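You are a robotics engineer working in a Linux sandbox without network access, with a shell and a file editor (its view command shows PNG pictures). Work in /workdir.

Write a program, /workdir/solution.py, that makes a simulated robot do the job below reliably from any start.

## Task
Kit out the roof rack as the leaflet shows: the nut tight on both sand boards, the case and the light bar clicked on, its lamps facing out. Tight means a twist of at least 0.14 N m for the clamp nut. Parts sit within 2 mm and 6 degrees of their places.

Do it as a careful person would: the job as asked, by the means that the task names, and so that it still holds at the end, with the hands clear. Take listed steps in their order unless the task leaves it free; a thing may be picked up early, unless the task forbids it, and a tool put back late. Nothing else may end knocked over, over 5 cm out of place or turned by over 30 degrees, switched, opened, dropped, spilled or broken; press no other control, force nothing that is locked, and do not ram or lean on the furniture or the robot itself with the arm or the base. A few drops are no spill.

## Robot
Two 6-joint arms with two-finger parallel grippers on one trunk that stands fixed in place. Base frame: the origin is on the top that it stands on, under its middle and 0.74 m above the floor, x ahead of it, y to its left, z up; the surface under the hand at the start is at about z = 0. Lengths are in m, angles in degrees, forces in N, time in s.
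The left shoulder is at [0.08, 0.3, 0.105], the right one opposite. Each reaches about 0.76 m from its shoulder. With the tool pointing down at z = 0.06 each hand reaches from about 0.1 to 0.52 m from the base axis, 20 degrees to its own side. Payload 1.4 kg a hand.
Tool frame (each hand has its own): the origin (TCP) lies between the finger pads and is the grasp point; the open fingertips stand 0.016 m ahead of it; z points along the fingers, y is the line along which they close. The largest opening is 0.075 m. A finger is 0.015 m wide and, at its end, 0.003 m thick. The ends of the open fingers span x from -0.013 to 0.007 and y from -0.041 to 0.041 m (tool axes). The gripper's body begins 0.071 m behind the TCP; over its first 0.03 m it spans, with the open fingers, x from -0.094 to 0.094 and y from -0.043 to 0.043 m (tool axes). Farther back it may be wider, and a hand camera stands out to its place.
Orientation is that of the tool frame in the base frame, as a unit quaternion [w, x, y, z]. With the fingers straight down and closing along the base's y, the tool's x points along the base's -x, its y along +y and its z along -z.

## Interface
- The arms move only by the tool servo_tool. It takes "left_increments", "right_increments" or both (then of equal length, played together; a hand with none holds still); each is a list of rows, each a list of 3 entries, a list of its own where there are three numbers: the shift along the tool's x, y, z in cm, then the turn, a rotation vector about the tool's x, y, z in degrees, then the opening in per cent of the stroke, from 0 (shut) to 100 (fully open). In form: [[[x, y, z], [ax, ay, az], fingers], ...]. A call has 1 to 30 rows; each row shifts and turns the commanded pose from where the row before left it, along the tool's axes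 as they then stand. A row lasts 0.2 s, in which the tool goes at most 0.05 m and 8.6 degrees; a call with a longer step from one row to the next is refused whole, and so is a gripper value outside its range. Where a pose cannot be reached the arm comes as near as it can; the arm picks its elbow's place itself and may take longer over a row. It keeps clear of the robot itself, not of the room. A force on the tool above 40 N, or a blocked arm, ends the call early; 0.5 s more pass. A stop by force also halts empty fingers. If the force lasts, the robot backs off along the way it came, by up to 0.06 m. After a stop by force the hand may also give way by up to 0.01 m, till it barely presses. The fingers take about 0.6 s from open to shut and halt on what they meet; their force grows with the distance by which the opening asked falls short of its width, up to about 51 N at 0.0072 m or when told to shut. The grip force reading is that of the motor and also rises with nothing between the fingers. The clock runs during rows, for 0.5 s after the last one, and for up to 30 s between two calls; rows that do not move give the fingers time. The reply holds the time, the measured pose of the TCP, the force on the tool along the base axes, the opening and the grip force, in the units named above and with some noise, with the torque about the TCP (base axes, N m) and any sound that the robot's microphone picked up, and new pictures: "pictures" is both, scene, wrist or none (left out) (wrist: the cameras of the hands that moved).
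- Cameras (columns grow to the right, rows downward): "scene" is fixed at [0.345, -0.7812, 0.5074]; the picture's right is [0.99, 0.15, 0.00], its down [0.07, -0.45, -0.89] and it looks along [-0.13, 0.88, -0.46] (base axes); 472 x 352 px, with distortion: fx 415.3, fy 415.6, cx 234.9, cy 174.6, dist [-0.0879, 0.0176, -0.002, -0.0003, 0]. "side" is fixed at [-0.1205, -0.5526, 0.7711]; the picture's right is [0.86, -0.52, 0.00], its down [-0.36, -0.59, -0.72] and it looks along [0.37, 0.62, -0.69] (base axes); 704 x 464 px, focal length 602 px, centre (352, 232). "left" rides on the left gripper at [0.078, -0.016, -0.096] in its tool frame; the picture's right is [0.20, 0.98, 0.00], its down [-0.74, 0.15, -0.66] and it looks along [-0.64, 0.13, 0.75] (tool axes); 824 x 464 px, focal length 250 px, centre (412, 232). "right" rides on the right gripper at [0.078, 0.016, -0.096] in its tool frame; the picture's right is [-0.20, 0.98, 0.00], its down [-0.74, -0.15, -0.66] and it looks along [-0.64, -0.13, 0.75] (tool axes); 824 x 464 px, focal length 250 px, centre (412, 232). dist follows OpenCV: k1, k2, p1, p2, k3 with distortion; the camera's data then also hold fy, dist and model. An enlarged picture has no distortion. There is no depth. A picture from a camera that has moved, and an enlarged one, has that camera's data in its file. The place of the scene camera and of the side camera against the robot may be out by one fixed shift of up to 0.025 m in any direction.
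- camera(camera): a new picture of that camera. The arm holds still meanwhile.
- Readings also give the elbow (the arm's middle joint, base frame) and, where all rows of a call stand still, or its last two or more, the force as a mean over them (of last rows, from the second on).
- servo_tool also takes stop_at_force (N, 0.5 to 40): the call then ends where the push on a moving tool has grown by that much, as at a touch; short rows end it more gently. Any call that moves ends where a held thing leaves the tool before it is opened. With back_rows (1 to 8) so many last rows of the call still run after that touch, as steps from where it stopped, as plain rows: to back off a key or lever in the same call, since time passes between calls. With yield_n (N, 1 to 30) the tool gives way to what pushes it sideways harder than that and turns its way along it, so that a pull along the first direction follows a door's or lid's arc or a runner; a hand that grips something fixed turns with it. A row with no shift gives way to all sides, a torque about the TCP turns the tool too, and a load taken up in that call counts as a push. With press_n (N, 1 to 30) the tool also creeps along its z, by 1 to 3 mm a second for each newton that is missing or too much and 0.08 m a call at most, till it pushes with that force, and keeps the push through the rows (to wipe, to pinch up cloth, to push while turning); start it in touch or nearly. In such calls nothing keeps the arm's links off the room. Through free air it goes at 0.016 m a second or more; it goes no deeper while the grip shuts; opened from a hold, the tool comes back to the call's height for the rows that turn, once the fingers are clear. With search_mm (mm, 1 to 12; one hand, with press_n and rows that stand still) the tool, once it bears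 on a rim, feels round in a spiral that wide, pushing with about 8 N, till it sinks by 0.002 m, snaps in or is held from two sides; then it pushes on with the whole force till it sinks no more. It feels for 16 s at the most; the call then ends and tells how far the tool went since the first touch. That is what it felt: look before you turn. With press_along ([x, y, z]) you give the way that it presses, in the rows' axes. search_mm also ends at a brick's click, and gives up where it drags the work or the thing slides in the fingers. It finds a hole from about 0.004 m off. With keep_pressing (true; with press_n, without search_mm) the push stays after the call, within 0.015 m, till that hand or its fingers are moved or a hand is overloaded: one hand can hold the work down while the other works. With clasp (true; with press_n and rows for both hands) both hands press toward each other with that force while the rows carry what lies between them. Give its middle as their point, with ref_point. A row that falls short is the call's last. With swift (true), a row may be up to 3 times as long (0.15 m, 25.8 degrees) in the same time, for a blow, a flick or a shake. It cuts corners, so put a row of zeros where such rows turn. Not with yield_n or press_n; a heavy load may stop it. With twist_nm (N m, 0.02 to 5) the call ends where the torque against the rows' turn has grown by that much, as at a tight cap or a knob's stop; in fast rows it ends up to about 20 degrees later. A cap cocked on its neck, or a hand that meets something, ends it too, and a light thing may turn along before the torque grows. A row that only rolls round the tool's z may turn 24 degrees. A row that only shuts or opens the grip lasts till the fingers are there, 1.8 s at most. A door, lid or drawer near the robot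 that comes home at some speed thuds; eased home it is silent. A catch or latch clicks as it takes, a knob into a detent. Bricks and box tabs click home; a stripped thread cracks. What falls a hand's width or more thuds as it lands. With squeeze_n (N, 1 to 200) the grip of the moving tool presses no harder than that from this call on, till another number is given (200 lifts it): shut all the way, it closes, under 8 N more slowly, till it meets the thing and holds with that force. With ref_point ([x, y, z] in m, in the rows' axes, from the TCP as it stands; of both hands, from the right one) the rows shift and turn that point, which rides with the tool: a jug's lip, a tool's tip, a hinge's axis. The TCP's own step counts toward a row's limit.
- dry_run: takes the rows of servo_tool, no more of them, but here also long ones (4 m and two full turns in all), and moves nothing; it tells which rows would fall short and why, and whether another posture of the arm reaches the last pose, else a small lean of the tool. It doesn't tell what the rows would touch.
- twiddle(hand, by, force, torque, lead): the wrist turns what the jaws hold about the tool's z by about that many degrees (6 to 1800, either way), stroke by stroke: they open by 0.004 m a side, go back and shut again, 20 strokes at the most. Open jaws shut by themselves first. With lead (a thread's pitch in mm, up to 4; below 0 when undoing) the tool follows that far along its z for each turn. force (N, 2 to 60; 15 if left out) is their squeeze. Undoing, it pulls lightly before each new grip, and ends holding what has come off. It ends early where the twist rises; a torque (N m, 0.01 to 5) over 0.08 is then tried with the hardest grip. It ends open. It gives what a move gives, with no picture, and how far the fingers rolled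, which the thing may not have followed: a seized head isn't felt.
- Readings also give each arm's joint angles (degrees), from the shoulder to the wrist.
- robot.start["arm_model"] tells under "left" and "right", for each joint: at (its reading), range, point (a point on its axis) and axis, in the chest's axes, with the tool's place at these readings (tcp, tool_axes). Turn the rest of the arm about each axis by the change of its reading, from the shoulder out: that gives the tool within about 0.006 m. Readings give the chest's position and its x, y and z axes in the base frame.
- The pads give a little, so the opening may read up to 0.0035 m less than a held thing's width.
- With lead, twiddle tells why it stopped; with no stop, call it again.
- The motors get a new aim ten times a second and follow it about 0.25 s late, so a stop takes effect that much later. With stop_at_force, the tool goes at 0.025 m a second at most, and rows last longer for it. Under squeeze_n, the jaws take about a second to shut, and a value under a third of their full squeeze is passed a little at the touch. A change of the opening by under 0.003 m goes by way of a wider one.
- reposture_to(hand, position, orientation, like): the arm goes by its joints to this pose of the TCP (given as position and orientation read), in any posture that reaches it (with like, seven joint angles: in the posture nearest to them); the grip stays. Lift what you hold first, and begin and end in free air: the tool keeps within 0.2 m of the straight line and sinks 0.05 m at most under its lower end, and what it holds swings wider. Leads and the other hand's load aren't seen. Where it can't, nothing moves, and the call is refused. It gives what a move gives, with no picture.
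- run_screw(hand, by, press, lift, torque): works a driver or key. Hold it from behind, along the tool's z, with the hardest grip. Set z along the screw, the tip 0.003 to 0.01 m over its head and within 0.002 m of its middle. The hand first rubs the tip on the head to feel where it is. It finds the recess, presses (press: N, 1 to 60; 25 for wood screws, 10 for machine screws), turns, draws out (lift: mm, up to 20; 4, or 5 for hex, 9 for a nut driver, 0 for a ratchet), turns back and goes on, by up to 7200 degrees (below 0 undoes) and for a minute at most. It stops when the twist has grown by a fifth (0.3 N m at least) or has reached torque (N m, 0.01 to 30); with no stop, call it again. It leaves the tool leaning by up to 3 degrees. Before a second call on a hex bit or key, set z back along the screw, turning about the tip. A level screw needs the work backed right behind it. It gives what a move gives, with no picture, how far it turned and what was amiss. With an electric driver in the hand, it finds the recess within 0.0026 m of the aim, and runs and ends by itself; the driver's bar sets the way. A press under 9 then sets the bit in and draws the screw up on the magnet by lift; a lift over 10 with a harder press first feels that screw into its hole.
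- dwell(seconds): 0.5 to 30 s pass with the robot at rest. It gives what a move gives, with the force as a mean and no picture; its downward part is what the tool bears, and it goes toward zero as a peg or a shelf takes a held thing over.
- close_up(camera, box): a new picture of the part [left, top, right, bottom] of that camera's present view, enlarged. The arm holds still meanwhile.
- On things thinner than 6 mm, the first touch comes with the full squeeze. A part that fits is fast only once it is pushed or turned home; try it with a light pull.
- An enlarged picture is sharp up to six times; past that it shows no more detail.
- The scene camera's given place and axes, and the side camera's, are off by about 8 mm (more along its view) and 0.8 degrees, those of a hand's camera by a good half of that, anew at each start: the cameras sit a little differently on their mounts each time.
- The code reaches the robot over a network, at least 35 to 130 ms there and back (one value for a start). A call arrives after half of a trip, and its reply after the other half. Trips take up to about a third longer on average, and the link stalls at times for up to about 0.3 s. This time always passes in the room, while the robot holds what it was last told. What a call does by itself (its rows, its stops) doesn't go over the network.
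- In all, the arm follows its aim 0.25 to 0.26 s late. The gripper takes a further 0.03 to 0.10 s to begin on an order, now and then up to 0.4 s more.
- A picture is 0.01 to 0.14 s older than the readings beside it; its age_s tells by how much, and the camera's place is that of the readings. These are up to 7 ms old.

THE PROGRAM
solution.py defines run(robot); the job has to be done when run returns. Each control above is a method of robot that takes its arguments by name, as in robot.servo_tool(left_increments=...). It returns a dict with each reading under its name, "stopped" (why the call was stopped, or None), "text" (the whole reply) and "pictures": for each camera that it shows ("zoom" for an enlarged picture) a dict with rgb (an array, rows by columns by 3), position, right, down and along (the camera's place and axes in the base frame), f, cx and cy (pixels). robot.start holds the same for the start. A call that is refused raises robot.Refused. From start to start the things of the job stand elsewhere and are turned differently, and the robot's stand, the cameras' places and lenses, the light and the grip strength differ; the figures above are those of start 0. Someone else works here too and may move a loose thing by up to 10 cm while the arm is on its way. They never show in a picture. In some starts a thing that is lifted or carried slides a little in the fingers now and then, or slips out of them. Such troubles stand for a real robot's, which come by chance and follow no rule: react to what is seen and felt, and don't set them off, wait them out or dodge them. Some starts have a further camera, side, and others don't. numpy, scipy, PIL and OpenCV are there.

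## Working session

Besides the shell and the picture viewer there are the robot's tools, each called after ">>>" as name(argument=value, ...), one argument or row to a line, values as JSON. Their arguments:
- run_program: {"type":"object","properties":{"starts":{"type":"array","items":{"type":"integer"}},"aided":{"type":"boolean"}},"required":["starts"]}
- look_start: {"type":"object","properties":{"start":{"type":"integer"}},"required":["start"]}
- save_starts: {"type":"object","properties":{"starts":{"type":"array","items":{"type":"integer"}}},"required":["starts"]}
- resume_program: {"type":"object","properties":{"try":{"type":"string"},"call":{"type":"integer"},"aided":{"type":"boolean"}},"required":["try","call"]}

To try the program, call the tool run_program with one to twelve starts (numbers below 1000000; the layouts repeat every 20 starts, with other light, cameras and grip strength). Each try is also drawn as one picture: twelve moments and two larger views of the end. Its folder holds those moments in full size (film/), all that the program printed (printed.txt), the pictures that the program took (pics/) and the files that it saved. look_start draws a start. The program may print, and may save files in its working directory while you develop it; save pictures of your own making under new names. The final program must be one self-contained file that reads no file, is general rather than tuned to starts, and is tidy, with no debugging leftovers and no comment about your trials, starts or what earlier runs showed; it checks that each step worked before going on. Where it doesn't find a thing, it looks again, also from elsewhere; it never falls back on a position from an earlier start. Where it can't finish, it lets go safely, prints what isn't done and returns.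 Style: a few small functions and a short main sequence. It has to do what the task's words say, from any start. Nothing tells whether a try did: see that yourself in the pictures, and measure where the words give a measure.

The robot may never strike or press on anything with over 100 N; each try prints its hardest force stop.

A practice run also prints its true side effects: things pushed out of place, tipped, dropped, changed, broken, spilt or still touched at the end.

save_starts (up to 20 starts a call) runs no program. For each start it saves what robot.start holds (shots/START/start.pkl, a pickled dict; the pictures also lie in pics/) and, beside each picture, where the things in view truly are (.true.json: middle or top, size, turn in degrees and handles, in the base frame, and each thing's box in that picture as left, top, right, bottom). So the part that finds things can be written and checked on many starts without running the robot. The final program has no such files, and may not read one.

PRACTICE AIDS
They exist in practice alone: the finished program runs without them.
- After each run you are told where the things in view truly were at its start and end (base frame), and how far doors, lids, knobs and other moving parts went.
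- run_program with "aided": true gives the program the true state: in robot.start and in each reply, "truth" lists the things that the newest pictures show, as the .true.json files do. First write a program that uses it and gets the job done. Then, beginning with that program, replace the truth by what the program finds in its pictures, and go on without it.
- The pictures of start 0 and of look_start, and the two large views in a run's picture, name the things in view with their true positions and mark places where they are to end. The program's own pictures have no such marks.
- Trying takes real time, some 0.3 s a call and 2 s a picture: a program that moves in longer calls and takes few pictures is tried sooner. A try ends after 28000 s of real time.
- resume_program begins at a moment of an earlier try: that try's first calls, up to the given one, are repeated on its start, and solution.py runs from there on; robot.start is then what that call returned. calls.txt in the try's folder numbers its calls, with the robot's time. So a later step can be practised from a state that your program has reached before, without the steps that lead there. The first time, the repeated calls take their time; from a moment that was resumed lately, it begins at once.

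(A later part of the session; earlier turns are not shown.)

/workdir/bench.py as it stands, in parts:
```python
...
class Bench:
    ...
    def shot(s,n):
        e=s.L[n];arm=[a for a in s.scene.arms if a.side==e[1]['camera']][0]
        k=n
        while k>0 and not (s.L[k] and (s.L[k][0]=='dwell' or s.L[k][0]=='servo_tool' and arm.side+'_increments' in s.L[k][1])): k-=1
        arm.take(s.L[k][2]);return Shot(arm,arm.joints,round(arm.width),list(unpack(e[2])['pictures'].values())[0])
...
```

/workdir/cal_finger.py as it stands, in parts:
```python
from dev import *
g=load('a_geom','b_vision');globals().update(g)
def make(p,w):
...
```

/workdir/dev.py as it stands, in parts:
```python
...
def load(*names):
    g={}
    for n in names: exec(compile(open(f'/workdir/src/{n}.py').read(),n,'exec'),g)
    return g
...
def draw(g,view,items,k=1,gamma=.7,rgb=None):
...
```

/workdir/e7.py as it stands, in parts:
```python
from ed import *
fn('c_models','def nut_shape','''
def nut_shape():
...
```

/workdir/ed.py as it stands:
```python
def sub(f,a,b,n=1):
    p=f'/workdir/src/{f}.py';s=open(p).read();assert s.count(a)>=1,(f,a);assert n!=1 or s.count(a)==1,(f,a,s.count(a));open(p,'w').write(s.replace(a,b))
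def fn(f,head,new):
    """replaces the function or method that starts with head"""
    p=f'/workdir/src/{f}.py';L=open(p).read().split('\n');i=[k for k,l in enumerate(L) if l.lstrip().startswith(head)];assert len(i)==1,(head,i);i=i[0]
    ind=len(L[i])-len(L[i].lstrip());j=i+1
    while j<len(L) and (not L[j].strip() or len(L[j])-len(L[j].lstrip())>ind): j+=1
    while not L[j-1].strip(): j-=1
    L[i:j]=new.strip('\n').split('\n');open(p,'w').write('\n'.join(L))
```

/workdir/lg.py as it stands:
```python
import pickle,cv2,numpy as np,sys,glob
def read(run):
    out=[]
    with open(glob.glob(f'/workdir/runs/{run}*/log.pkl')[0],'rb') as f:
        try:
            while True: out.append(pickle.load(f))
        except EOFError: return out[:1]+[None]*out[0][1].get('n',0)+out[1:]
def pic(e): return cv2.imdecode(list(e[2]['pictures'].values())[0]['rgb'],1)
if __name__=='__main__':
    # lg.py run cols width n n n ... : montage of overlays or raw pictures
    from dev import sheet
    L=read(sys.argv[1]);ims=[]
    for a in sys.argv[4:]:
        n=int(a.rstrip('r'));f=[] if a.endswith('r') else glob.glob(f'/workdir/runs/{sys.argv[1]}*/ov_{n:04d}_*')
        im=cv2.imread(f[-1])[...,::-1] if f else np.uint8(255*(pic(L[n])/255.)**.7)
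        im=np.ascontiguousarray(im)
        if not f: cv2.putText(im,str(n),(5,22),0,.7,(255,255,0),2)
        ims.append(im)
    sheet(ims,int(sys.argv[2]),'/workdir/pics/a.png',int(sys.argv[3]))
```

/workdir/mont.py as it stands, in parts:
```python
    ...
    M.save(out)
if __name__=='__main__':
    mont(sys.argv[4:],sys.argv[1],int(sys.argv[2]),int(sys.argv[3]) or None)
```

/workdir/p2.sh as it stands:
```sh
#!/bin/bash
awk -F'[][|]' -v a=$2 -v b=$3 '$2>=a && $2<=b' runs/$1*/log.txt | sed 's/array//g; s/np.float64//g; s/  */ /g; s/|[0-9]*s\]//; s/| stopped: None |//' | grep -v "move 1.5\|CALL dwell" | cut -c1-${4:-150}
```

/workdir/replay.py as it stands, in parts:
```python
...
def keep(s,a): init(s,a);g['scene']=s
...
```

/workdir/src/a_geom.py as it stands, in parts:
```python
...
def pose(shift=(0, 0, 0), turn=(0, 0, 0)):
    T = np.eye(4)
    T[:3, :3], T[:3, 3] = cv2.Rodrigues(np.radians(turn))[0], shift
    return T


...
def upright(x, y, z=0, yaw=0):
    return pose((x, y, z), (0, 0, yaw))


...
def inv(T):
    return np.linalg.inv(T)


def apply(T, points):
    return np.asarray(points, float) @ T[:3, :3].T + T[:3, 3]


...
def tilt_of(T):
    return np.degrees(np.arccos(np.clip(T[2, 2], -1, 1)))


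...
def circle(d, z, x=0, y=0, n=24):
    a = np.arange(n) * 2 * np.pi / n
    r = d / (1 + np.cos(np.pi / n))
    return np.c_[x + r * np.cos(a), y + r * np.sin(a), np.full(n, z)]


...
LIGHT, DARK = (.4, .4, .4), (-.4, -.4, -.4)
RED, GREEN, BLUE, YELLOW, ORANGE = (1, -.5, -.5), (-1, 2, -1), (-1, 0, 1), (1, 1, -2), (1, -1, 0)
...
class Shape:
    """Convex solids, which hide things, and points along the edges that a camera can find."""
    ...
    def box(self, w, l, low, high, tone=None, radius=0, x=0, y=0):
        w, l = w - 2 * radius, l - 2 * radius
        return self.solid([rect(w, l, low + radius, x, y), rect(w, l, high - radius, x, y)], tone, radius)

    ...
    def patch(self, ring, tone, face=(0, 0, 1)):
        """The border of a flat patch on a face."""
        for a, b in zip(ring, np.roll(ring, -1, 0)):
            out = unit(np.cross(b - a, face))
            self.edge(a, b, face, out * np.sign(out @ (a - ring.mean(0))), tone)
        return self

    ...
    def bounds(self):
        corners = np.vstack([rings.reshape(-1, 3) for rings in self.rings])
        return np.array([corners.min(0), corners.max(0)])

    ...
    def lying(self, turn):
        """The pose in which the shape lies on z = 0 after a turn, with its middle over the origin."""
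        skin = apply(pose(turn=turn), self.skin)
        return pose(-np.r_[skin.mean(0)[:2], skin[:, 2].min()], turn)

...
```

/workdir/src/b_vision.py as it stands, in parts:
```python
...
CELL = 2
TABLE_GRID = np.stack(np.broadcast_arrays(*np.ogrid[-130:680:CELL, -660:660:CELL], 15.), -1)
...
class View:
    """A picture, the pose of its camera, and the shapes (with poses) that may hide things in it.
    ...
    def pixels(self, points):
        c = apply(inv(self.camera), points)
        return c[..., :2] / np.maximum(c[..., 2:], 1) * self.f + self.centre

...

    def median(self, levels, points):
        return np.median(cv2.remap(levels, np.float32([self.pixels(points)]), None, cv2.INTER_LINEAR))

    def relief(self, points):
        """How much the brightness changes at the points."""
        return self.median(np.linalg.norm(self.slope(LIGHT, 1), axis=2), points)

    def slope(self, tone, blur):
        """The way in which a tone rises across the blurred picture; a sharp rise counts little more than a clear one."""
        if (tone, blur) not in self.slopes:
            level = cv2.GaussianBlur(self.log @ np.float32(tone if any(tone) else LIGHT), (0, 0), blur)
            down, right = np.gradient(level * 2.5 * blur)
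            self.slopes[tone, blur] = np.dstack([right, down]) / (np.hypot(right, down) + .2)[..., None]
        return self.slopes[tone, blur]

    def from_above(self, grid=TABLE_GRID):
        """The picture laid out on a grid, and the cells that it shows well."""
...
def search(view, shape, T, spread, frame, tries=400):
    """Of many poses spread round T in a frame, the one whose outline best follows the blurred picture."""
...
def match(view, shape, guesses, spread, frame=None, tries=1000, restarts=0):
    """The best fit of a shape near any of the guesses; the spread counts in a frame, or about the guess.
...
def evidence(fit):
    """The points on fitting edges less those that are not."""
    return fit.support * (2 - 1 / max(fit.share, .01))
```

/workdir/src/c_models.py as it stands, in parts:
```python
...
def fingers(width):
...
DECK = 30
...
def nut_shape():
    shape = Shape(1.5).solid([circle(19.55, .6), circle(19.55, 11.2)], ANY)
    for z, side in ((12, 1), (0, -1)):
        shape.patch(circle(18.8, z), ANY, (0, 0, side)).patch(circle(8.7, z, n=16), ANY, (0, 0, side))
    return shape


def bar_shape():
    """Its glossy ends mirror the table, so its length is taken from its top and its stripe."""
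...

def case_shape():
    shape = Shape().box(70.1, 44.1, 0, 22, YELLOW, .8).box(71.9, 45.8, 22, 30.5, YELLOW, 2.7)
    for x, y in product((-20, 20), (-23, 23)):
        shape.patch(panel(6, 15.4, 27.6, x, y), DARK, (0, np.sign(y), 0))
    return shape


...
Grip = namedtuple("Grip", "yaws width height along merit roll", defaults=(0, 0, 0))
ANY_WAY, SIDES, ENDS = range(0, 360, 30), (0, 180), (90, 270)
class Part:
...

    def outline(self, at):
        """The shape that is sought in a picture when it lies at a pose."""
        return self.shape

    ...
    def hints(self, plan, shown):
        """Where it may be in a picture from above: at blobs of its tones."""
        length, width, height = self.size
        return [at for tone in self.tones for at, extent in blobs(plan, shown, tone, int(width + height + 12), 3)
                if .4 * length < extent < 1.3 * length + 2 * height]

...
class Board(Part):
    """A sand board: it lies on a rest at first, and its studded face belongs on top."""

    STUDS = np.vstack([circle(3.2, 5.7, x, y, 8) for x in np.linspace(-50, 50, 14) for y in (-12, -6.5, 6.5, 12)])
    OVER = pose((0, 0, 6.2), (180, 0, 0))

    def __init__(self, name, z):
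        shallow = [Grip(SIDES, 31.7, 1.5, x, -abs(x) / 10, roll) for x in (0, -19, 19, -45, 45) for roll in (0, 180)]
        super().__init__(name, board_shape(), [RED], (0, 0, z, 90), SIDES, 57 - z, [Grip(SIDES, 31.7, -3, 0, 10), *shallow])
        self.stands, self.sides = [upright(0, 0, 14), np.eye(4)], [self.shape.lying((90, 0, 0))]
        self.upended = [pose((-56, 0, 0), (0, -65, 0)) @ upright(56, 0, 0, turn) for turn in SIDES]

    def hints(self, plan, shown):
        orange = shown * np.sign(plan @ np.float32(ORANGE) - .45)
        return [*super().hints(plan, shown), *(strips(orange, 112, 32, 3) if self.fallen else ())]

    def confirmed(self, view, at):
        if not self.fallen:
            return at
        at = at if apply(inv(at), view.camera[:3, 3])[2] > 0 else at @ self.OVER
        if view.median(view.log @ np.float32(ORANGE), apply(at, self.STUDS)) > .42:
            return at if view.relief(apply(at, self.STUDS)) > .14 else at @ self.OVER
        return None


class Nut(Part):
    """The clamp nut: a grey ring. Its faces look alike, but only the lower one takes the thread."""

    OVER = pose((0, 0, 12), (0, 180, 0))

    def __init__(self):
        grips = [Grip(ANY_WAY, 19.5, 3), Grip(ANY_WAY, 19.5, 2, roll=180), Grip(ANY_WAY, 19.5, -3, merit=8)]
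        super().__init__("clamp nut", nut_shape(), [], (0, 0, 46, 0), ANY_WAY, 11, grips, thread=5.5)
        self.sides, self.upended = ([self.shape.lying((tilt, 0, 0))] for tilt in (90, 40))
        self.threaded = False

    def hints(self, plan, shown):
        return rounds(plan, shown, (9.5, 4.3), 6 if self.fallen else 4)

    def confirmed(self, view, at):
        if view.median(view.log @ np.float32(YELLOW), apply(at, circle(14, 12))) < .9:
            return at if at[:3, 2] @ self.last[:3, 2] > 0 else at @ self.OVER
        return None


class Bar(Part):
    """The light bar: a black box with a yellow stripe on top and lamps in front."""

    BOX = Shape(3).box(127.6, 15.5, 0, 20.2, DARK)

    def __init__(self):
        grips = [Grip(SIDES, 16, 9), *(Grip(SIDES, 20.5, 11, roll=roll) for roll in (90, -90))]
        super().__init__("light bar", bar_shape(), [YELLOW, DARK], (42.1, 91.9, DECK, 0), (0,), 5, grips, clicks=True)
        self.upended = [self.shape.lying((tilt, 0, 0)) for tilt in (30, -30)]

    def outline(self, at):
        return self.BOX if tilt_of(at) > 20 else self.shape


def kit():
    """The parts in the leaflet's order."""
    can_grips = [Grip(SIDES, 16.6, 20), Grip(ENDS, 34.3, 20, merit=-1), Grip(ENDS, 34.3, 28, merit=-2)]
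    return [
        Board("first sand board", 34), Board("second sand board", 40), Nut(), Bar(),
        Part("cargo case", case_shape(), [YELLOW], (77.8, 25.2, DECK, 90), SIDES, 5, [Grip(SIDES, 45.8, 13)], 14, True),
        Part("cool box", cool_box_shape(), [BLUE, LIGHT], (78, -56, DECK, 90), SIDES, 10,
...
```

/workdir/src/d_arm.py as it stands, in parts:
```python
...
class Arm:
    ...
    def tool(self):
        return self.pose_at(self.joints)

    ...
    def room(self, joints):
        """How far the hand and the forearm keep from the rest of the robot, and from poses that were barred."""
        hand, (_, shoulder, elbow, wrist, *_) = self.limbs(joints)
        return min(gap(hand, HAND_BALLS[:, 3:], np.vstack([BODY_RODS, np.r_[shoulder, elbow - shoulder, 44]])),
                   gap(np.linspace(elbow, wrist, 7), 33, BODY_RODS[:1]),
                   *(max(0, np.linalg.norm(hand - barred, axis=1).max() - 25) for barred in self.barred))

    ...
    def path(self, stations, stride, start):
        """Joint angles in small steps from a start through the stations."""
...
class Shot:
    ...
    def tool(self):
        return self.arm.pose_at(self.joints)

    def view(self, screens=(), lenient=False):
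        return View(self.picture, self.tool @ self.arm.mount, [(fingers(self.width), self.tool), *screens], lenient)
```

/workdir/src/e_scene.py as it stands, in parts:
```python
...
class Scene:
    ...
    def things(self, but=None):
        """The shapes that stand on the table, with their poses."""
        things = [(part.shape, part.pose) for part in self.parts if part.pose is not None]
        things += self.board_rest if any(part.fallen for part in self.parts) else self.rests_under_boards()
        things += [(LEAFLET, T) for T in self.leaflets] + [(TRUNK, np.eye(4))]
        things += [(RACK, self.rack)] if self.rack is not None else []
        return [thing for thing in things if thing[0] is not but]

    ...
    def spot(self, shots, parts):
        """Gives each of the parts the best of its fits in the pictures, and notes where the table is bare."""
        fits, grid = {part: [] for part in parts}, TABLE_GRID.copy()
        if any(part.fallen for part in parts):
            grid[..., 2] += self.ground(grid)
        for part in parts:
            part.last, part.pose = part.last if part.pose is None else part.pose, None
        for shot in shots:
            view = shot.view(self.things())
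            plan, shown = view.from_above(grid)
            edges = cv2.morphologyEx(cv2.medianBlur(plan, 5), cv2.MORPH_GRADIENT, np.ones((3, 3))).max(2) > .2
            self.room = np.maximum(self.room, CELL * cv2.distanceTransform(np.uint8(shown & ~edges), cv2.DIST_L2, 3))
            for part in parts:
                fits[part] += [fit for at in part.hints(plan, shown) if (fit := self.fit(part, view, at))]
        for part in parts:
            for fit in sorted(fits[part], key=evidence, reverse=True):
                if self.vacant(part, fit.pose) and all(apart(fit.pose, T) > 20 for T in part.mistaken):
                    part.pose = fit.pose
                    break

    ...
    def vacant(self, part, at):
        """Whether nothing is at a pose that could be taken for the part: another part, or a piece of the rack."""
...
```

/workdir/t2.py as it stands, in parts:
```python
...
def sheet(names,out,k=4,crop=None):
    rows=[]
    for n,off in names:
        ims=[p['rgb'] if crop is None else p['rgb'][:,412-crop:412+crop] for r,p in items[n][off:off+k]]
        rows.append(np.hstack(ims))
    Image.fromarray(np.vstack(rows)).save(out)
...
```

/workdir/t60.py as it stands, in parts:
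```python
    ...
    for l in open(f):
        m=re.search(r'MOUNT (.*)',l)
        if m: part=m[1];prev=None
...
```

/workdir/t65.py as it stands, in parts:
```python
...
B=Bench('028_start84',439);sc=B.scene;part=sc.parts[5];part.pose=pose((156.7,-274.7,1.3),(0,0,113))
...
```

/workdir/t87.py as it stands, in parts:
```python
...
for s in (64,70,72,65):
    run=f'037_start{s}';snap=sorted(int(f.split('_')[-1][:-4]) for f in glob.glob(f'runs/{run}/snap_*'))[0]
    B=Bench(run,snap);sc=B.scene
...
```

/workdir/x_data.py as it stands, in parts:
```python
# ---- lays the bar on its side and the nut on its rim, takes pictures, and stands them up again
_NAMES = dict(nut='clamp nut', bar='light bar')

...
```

View /workdir/pics/a.png

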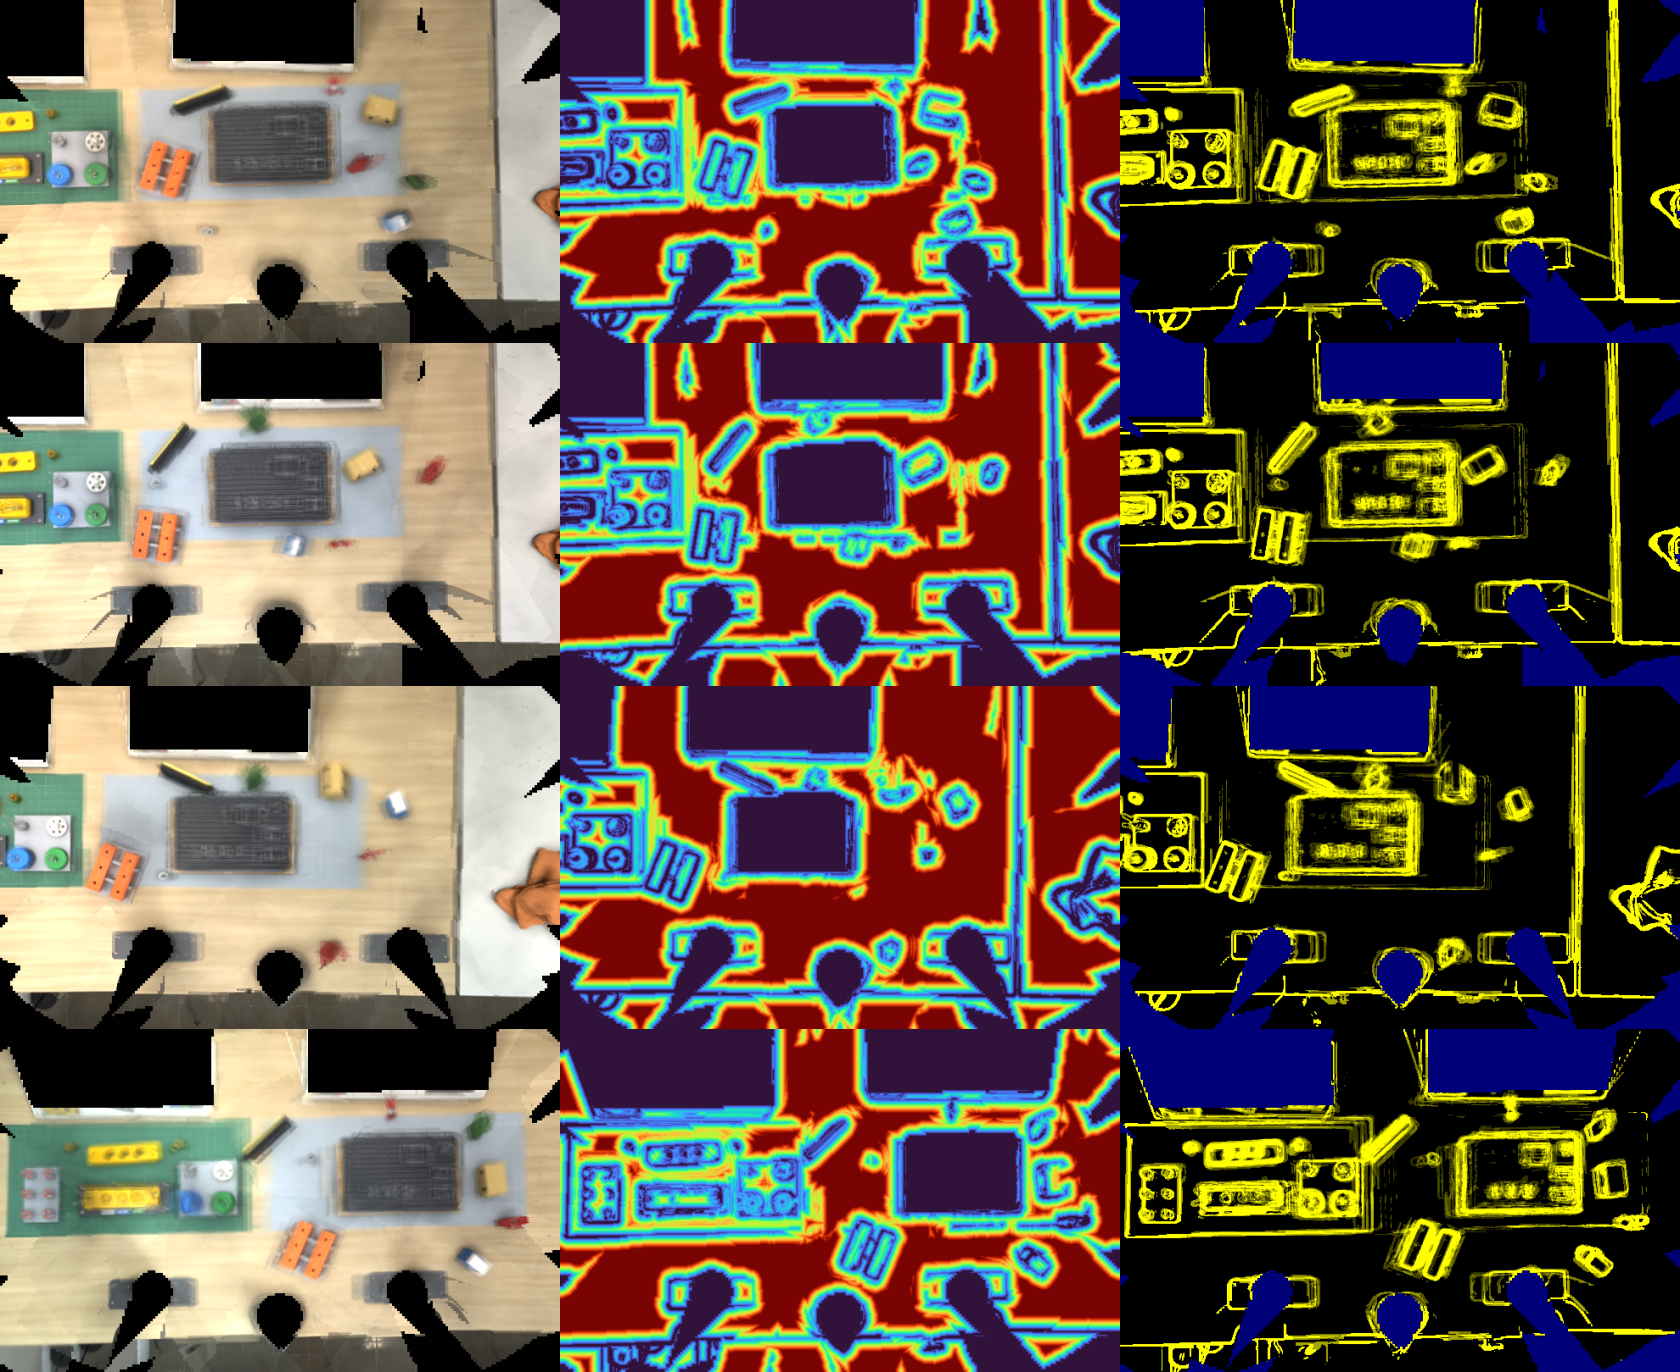

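```bash
cd /workdir; cat > t88.py <<'E'
from bench import *
import re
# close views of toppled parts with poses; -> top.pkl
out=[];ims=[]
for run in sorted(glob.glob('runs/037_*')):
    name=os.path.basename(run);snap=sorted(int(f.split('_')[-1][:-4]) for f in glob.glob(f'{run}/snap_*'))[0];B=Bench(name,snap);cur=None
    for l in open(run+'/log.txt'):
        if m:=re.search('MOUNT (.*)',l): cur=m[1]
        elif cur and (m:=re.match(r'\[(\d+).*measure share (\S+).*\[(.*)\] (\w+)',l)):
            n=int(m[1]);tw=np.array(m[3].split(),float);T=pose(tw[:3],tw[3:]);sh=B.shot(n);t=[t for t in B.L[n][2]['truth'] if t['name']==cur]
            if t and t[0]['tilt']>30: out.append(dict(run=name,n=n,name=cur,T=T,share=float(m[2]),pic=sh.picture,cam=sh.tool@sh.arm.mount,tool=sh.tool,width=sh.width,truth=t[0]))
pickle.dump([{**o,'pic':{**o['pic'],'rgb':cv2.imencode('.png',o['pic']['rgb'])[1]}} for o in out],open('top.pkl','wb'))
for o in out:
    if o['name']=='clamp nut':
        v=View(o['pic'],o['cam'],[(fingers(o['width']),o['tool'])]);c=v.pixels(apply(o['T'],(0,0,6)));r=int(22*v.f/np.linalg.norm(o['cam'][:3,3]-o['T'][:3,3]))
        for items in ([],[(nut_shape(),o['T'])]):
            im=cv2.resize(cv2.getRectSubPix(draw(v,items),(2*r,2*r),tuple(c)),(200,200));cv2.putText(im,f"{o['run'][-2:]}:{o['n']} {o['share']}",(2,14),0,.5,(255,255,0),1);ims.append(im)
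sheet(ims,8,'pics/a.png')
print([(o['run'][-2:],o['share'],round(apply(o['T'],(0,0,10.1))[2],1)) for o in out if o['name']=='light bar'][::2].__repr__().replace('np.float64',''))
E
python3 t88.py
```

```text
[('62', 0.48, (10.1)), ('62', 0.51, (10.0)), ('62', 0.5, (5.6)), ('63', 0.96, (6.8)), ('63', 0.81, (3.6)), ('63', 0.94, (4.6)), ('64', 1.0, (6.0)), ('64', 0.88, (2.6)), ('64', 1.0, (3.3)), ('65', 0.98, (9.3)), ('65', 1.0, (10.4)), ('65', 1.0, (10.6)), ('67', 0.98, (7.6)), ('67', 0.98, (7.2)), ('70', 0.79, (7.6)), ('70', 0.79, (8.0)), ('70', 0.99, (6.9)), ('72', 1.0, (7.1)), ('72', 1.0, (7.2)), ('73', 1.0, (8.4)), ('73', 0.99, (7.3)), ('73', 1.0, (6.0)), ('74', 1.0, (7.3)), ('74', 0.98, (7.2)), ('74', 0.98, (8.7)), ('76', 0.82, (9.1)), ('76', 0.89, (11.5)), ('76', 0.32, (5.8)), ('79', 1.0, (7.9)), ('79', 0.99, (8.0))]
```

View /workdir/pics/a.png

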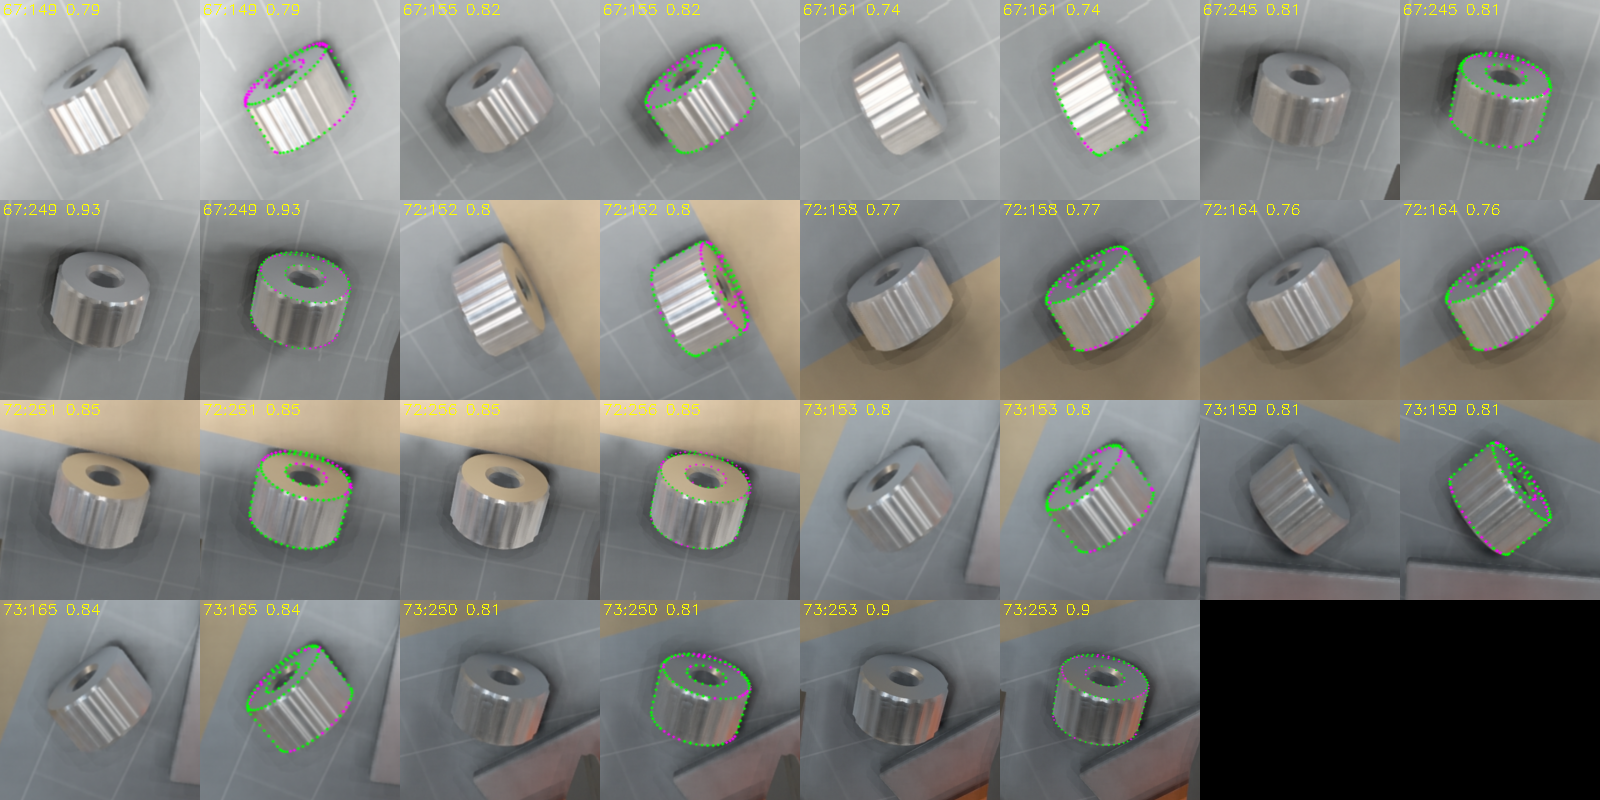

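```bash
cd /workdir; cat > t89.py <<'E'
from bench import *
O=pickle.load(open('top.pkl','rb'))
for o in O: o['pic']['rgb']=cv2.imdecode(o['pic']['rgb'],1);o['view']=View(o['pic'],o['cam'],[(fingers(o['width']),o['tool'])])
if __name__=='__main__':
    ims=[];ov=[]
    for r in ('67','73','79'):
        for o in [o for o in O if o['name']=='light bar' and o['run'][-2:]==r][:1+(r=='79')]:
            v,T=o['view'],o['T'];G=np.stack(np.broadcast_arrays(np.arange(-70,70,.1)[None],8.,np.arange(23,-2,-.1)[:,None]),-1)
            im=cv2.remap(np.uint8(255*(v.rgb/255)**.7),np.float32(v.pixels(apply(T,G))),None,cv2.INTER_CUBIC)
            cv2.putText(im,r+' '+str(apply(inv(T),v.camera[:3,3]).round()),(30,240),0,.7,(255,255,0),2);ims.append(im)
    for r in ('62','76','64'):
        ov+=[cv2.resize(draw(o['view'],[(Bar.BOX,o['T'])]),(350,197),interpolation=cv2.INTER_AREA) for o in O if o['name']=='light bar' and o['run'][-2:]==r][-4:]
    sheet(ims+[np.hstack(ov[i:i+4]) for i in (0,4,8)],1,'pics/a.png')
E
python3 t89.py && echo ok
```

```text
ok
```

View /workdir/pics/a.png

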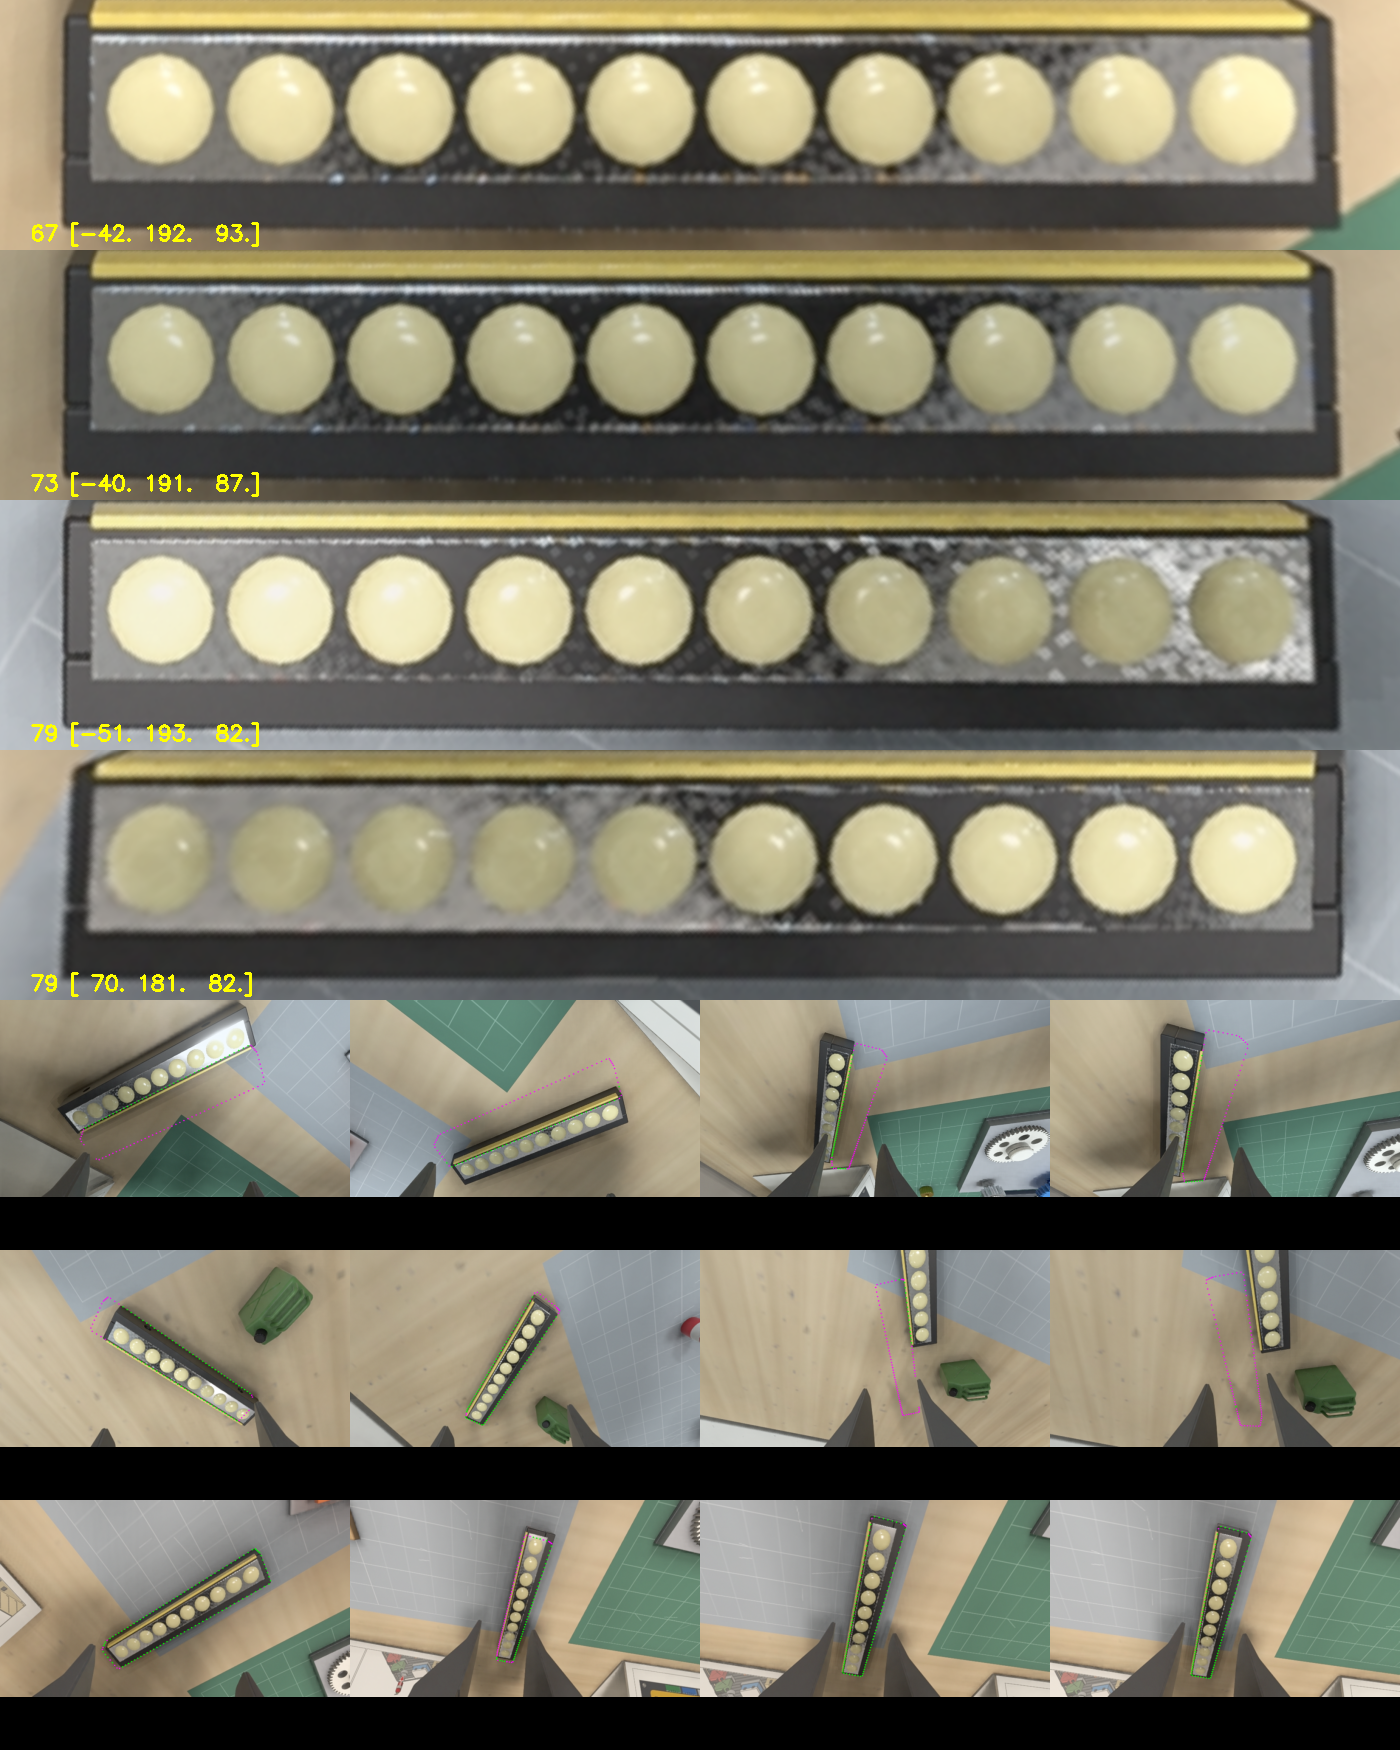

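```bash
cd /workdir; cat > e8.py <<'E'
from ed import *
sub('c_models','''def case_shape():''','''def toppled_bar_shape():
    shape = Shape(3).box(127.6, 15.5, 0, 20.2, DARK).box(122.2, 5.25, 20.2, 21.1, YELLOW, y=5.7)
    for x in np.linspace(-54, 54, 10):
        shape.patch(apply(pose((x, 8.1, 12), (90, 0, 0)), circle(10.6, 0, n=10)), YELLOW, (0, 1, 0))
    return shape


def case_shape():''')
fn('c_models','class Bar','''
class Bar(Part):
    """The light bar: a black box with a yellow stripe on top and lamps in front."""

    TOPPLED, STRIPE = toppled_bar_shape(), np.linspace((-55, 5, 21), (55, 5, 21), 20)

    def __init__(self):
        grips = [Grip(SIDES, 16, 9), *(Grip(SIDES, 20.5, 9.5, roll=roll) for roll in (90, -90))]
        super().__init__("light bar", bar_shape(), [YELLOW, DARK], (42.1, 91.9, DECK, 0), (0,), 5, grips, clicks=True)
        self.upended = [self.shape.lying((tilt, 0, 0)) for tilt in (30, -30)]

    def outline(self, at):
        return self.TOPPLED if tilt_of(at) > 20 else self.shape

    def confirmed(self, view, at):
        if at[2, 1] > -.5:
            return at
        at = at if apply(inv(at), view.camera[:3, 3])[2] > 10 else self.flipped(at)
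        return at if view.median(YELLOW, apply(at, self.STRIPE)) > .6 else self.flipped(at)
''')
sub('c_models','''    def outline(self, at):
        """The shape''','''    def flipped(self, at):
        """The pose that fills the same space with top and foot swapped."""
        return at @ pose((0, 0, self.shape.bounds[:, 2].sum()), (0, 180, 0))

    def outline(self, at):
        """The shape''')
sub('c_models','''    OVER = pose((0, 0, 6.2), (180, 0, 0))
''','')
sub('c_models','''    OVER = pose((0, 0, 12), (0, 180, 0))

''','')
sub('c_models','at @ self.OVER','self.flipped(at)',0)
sub('c_models','view.median(view.log @ np.float32(ORANGE),','view.median(ORANGE,')
sub('c_models','view.median(view.log @ np.float32(YELLOW),','view.median(YELLOW,')
sub('c_models',', Grip(ANY_WAY, 19.5, -3, merit=8)]',']')
fn('b_vision','def median','''
    def samples(self, levels, points):
        return cv2.remap(levels, np.float32([self.pixels(points)]), None, cv2.INTER_LINEAR)[0]

    def median(self, tone, points):
        """The level of a tone at the points."""
        return np.median(self.samples(self.log, points) @ tone)
''')
sub('b_vision','return self.median(np.linalg.norm(self.slope(LIGHT, 1), axis=2), points)','return np.median(self.samples(np.linalg.norm(self.slope(LIGHT, 1), axis=2), points))')
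sub('e_scene','''                fits[part] += [fit for at in part.hints(plan, shown) if (fit := self.fit(part, view, at))]
''','''                fits[part] += filter(None, (self.fit(part, view, *guess) for guess in product(part.hints(plan, shown), part.rests)))
''')
fn('e_scene','def fit','''
    def fit(self, part, view, at, rest):
        """A part's fit near a hint as it rests in one way, if it is a fair one. A fallen part may lean on something."""
        ground, length = self.ground(at[:3, 3]), part.size[0]
        yaws = range(0, 360 if tilt_of(rest) else 360 // len(part.turns), 180 if length > 100 else 45)
        guesses = [at @ upright(0, 0, ground * 1.1, yaw) @ rest for yaw in (yaws if length > 25 or tilt_of(rest) else [0])]
        spread, restarts = ((7, 7, 5, 10, 10, 14), 30) if ground or part.fallen else ((7, 7, 2, 1, 1, 14), 0)
        fit = match(view, part.outline(rest), guesses, spread, tries=300, restarts=restarts)
        at = part.confirmed(view, fit.pose) if fit.share > .78 and fit.seen > .45 else None
        return None if at is None else fit._replace(pose=at)
''')
E
python3 e8.py; cat > t90.py <<'E'
from bench import *
import re,sys
# all fits of the toppled parts in near views and the sweep
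out=[]
for s in sys.argv[2:]:
    name=f'037_start{s}';run='runs/'+name;snap=sorted(int(f.split('_')[-1][:-4]) for f in glob.glob(f'{run}/snap_*'))[0];B=Bench(name,snap);sc=B.scene
    txt=open(run+'/log.txt').read();a,b=(int(re.search(r'\[(\d+)\S* '+k,txt)[1]) for k in ('SWEEP','SWEPT'))
    for part in sc.parts[2:4]:
        tr=[t for e in B.L[snap:b] for t in e[2].get('truth') or () if t['name']==part.name][-1];c=np.array(tr['centre'])*1000
        if part.thread and tr['tilt']<30: continue
        keep,part.pose,part.fallen=part.pose,None,True;t0=time.time()
        grid=TABLE_GRID.copy();grid[...,2]+=sc.ground(grid)
        for n in range(snap,b+1):
            if B.L[n][0]!='camera': continue
            v=B.shot(n).view(sc.things());plan,shown=v.from_above(grid);H=list(part.hints(plan,shown))
            out.append(dict(s=s,part=part.name,n=n,near=n<=a,hint=min([np.hypot(*(h[:2,3]-c[:2])) for h in H],default=999),fits=[]))
            for at,rest in product(H,part.rests):
                if f:=sc.fit(part,v,at,rest):
                    P=apply(f.pose,part.shape.skin);cells=np.clip((P-TABLE_GRID[0,0])[:,:2]//CELL,0,np.subtract(sc.room.shape,1));room=sc.room[tuple(cells.astype(int).T)]
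                    out[-1]['fits'].append(dict(T=f.pose,ev=evidence(f),share=f.share,seen=f.seen,d=np.hypot(*(P.mean(0)-c)[:2]),ang=np.degrees(np.arccos(np.clip(f.pose[:3,2]@keep[:3,2],-1,1))),up=f.pose[2,1],true_up=keep[2,1]*(tr['tilt']>30),room=np.median(room),vac=sc.vacant(part,f.pose),ground=sc.ground(P.mean(0))))
        part.pose=keep;print(s,part.name,round(time.time()-t0))
pickle.dump(out,open(sys.argv[1],'wb'))
E
export OMP_NUM_THREADS=1; (timeout 560 python3 -u t90.py f1.pkl 62 65 67 74 > o1.txt 2>&1 & timeout 560 python3 -u t90.py f2.pkl 72 73 77 > o2.txt 2>&1; wait); cat o1.txt o2.txt
```

```text
62 light bar 50
65 light bar 49
67 clamp nut 69
67 light bar 57
74 light bar 51
72 clamp nut 75
72 light bar 63
73 clamp nut 75
73 light bar 61
77 light bar 47
```

```bash
cd /workdir; export OMP_NUM_THREADS=1; (timeout 560 python3 -u t90.py f3.pkl 63 64 70 > o1.txt 2>&1 & timeout 560 python3 -u t90.py f4.pkl 76 79 > o2.txt 2>&1; wait); cat > t91.py <<'E'
from devs import *
import sys,itertools
O=[o for f in sys.argv[1:] for o in pickle.load(open(f,'rb'))]
for (s,part),G in itertools.groupby(O,key=lambda o:(o['s'],o['part'])):
    G=list(G);F=[dict(f,near=o['near'],n=o['n']) for o in G for f in o['fits'] if f['vac']]
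    def kind(f):
        if f['d']>14: return 'F' if f['d']>40 else 'o'
        if part=='clamp nut': return 'T' if min(f['ang'],180-f['ang'])<25 else 'w'
        return 'T' if (f['ang']<25 or not f['true_up']) and abs(f['up']-f['true_up'])<.4 else 'w'
    print(s,part,'up %.0f'%F[0]['true_up'] if F else '','hints near',[round(o['hint']) for o in G if o['near']],'sweep',sum(o['hint']<15 for o in G if not o['near']))
    print('    near',*[' '.join('%s%d'%(kind(f),f['ev']) for f in sorted([f for f in F if f['n']==o['n']],key=lambda f:-f['ev'])[:3])+' |' for o in G if o['near']])
    print('    sweep',*['%s%d/%d%s'%(kind(f),f['ev'],f['room'],'g'*bool(f['ground'])+'SLB'[round(f['up'])]*(kind(f)!='T')) for f in sorted([f for f in F if not f['near']],key=lambda f:-f['ev'])[:9]])
E
python3 t91.py f[1-4].pkl
```

```text
62 light bar up 1 hints near [22, 41, 10] sweep 2
    near o191 o189 o92 |  | o218 o215 o213 |
    sweep F103/1B o95/45B o94/45B o85/43B F75/7B F74/1B F73/7B F67/5B F63/1B
65 light bar up -1 hints near [8, 8, 124] sweep 3
    near T87 T82 | T89 F45 |  |
    sweep T75/32 F70/6B F69/4B F54/7B w51/32B T49/32 F48/11B F47/13B T46/33
67 clamp nut up 1 hints near [1, 4, 3, 207, 220, 382] sweep 6
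    near F53 T53 F47 | F49 F46 w46 | T58 F46 | F56 F46 F39 | F32 | F60 F60 |
    sweep w70/46L w70/44L w68/46S w68/47S T66/50 F63/0gS F63/5S F60/5S F60/0gS
67 light bar up 1 hints near [505, 529, 497, 116, 10, 117] sweep 3
    near F52 |  | F31 F27 | F122 F100 F76 |  | F62 |
    sweep F92/1B F78/5S F70/7B F64/0gS F58/7B w48/48B w34/47B
74 light bar up -1 hints near [8, 7, 7] sweep 3
    near T86 F75 F73 | T85 | T84 |
    sweep T95/73 F87/2gB F86/1B F85/3gS w84/72B T81/72 F67/5B F67/7B o63/75B
72 clamp nut up 1 hints near [4, 6, 6, 370, 378, 428] sweep 4
    near T61 | T60 F59 F53 | w61 T57 F55 | F44 | F52 F49 F43 | F40 |
    sweep w69/32S T68/34 T68/34 F67/0gL T66/36 F66/0gL F64/1S w63/33S T58/28
72 light bar up -1 hints near [408, 601, 600, 7, 8, 11] sweep 5
    near F78 F74 |  |  | T89 | T88 T87 F47 | T88 |
    sweep F114/1gB F105/6S T96/75 w83/75B F75/7B T70/74 T70/75 T67/75 T65/75
73 clamp nut up 1 hints near [77, 7, 6, 225, 185, 439] sweep 6
    near F58 F47 | T61 F41 F40 | w68 T56 F52 | F48 F44 F40 |  | F63 F55 |
    sweep F68/0gL F68/0L T66/26 F63/4L T63/29 F63/3S F62/1L T61/26 F61/3S
73 light bar up 1 hints near [448, 595, 448, 10, 6, 5] sweep 1
    near  | F50 | F31 | T175 w93 F75 | T116 w52 | T175 w74 F65 |
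    sweep F94/1B F83/3S F70/7B F68/0gS F54/7B F51/4B w47/40B w47/45B F43/0gB
77 light bar up 0 hints near [3, 11, 4] sweep 5
    near T136 T133 T86 | T119 o81 w62 | T123 T101 F73 |
    sweep T135/60 T131/58 T130/59 T124/59 F111/1gB T109/61 T108/58 T93/59 F91/3S
63 light bar up 1 hints near [12, 10, 14, 20, 19, 19] sweep 2
    near T160 T158 w75 | F65 w54 w53 | T187 T184 o140 | T112 F78 F73 | T226 T214 w92 | T195 T190 w92 |
    sweep T112/45 w75/46B w74/48B w73/48B F66/5S F63/7B F62/7B o62/42S F61/1gS
64 light bar up 1 hints near [20, 8, 17] sweep 1
    near F66 o55 w54 | T199 T197 w93 | T194 T193 w93 |
    sweep w94/48B F83/2gB F80/4S F78/7B w76/46B w74/47B w71/47B F70/7B F70/5S
70 light bar up 1 hints near [15, 17, 17] sweep 2
    near T132 | T221 o163 w86 | T214 T204 w83 |
    sweep T218/42 T166/40 T120/42 T114/41 w77/44B F71/7B F65/5S F63/7B F61/0gB
76 light bar up 1 hints near [9, 5, 8] sweep 2
    near T191 w88 F49 | T110 w56 | T170 w83 F43 |
    sweep F83/1B F75/7B F73/2B F51/0gB F48/0gB F47/3B F43/9B F37/0gB F33/3B
79 light bar up 1 hints near [14, 135, 28] sweep 3
    near T210 w91 |  | o49 |
    sweep T202/42 T202/42 T188/42 w92/43B F85/5S w83/42B w82/42B F82/0gL w72/42B
```

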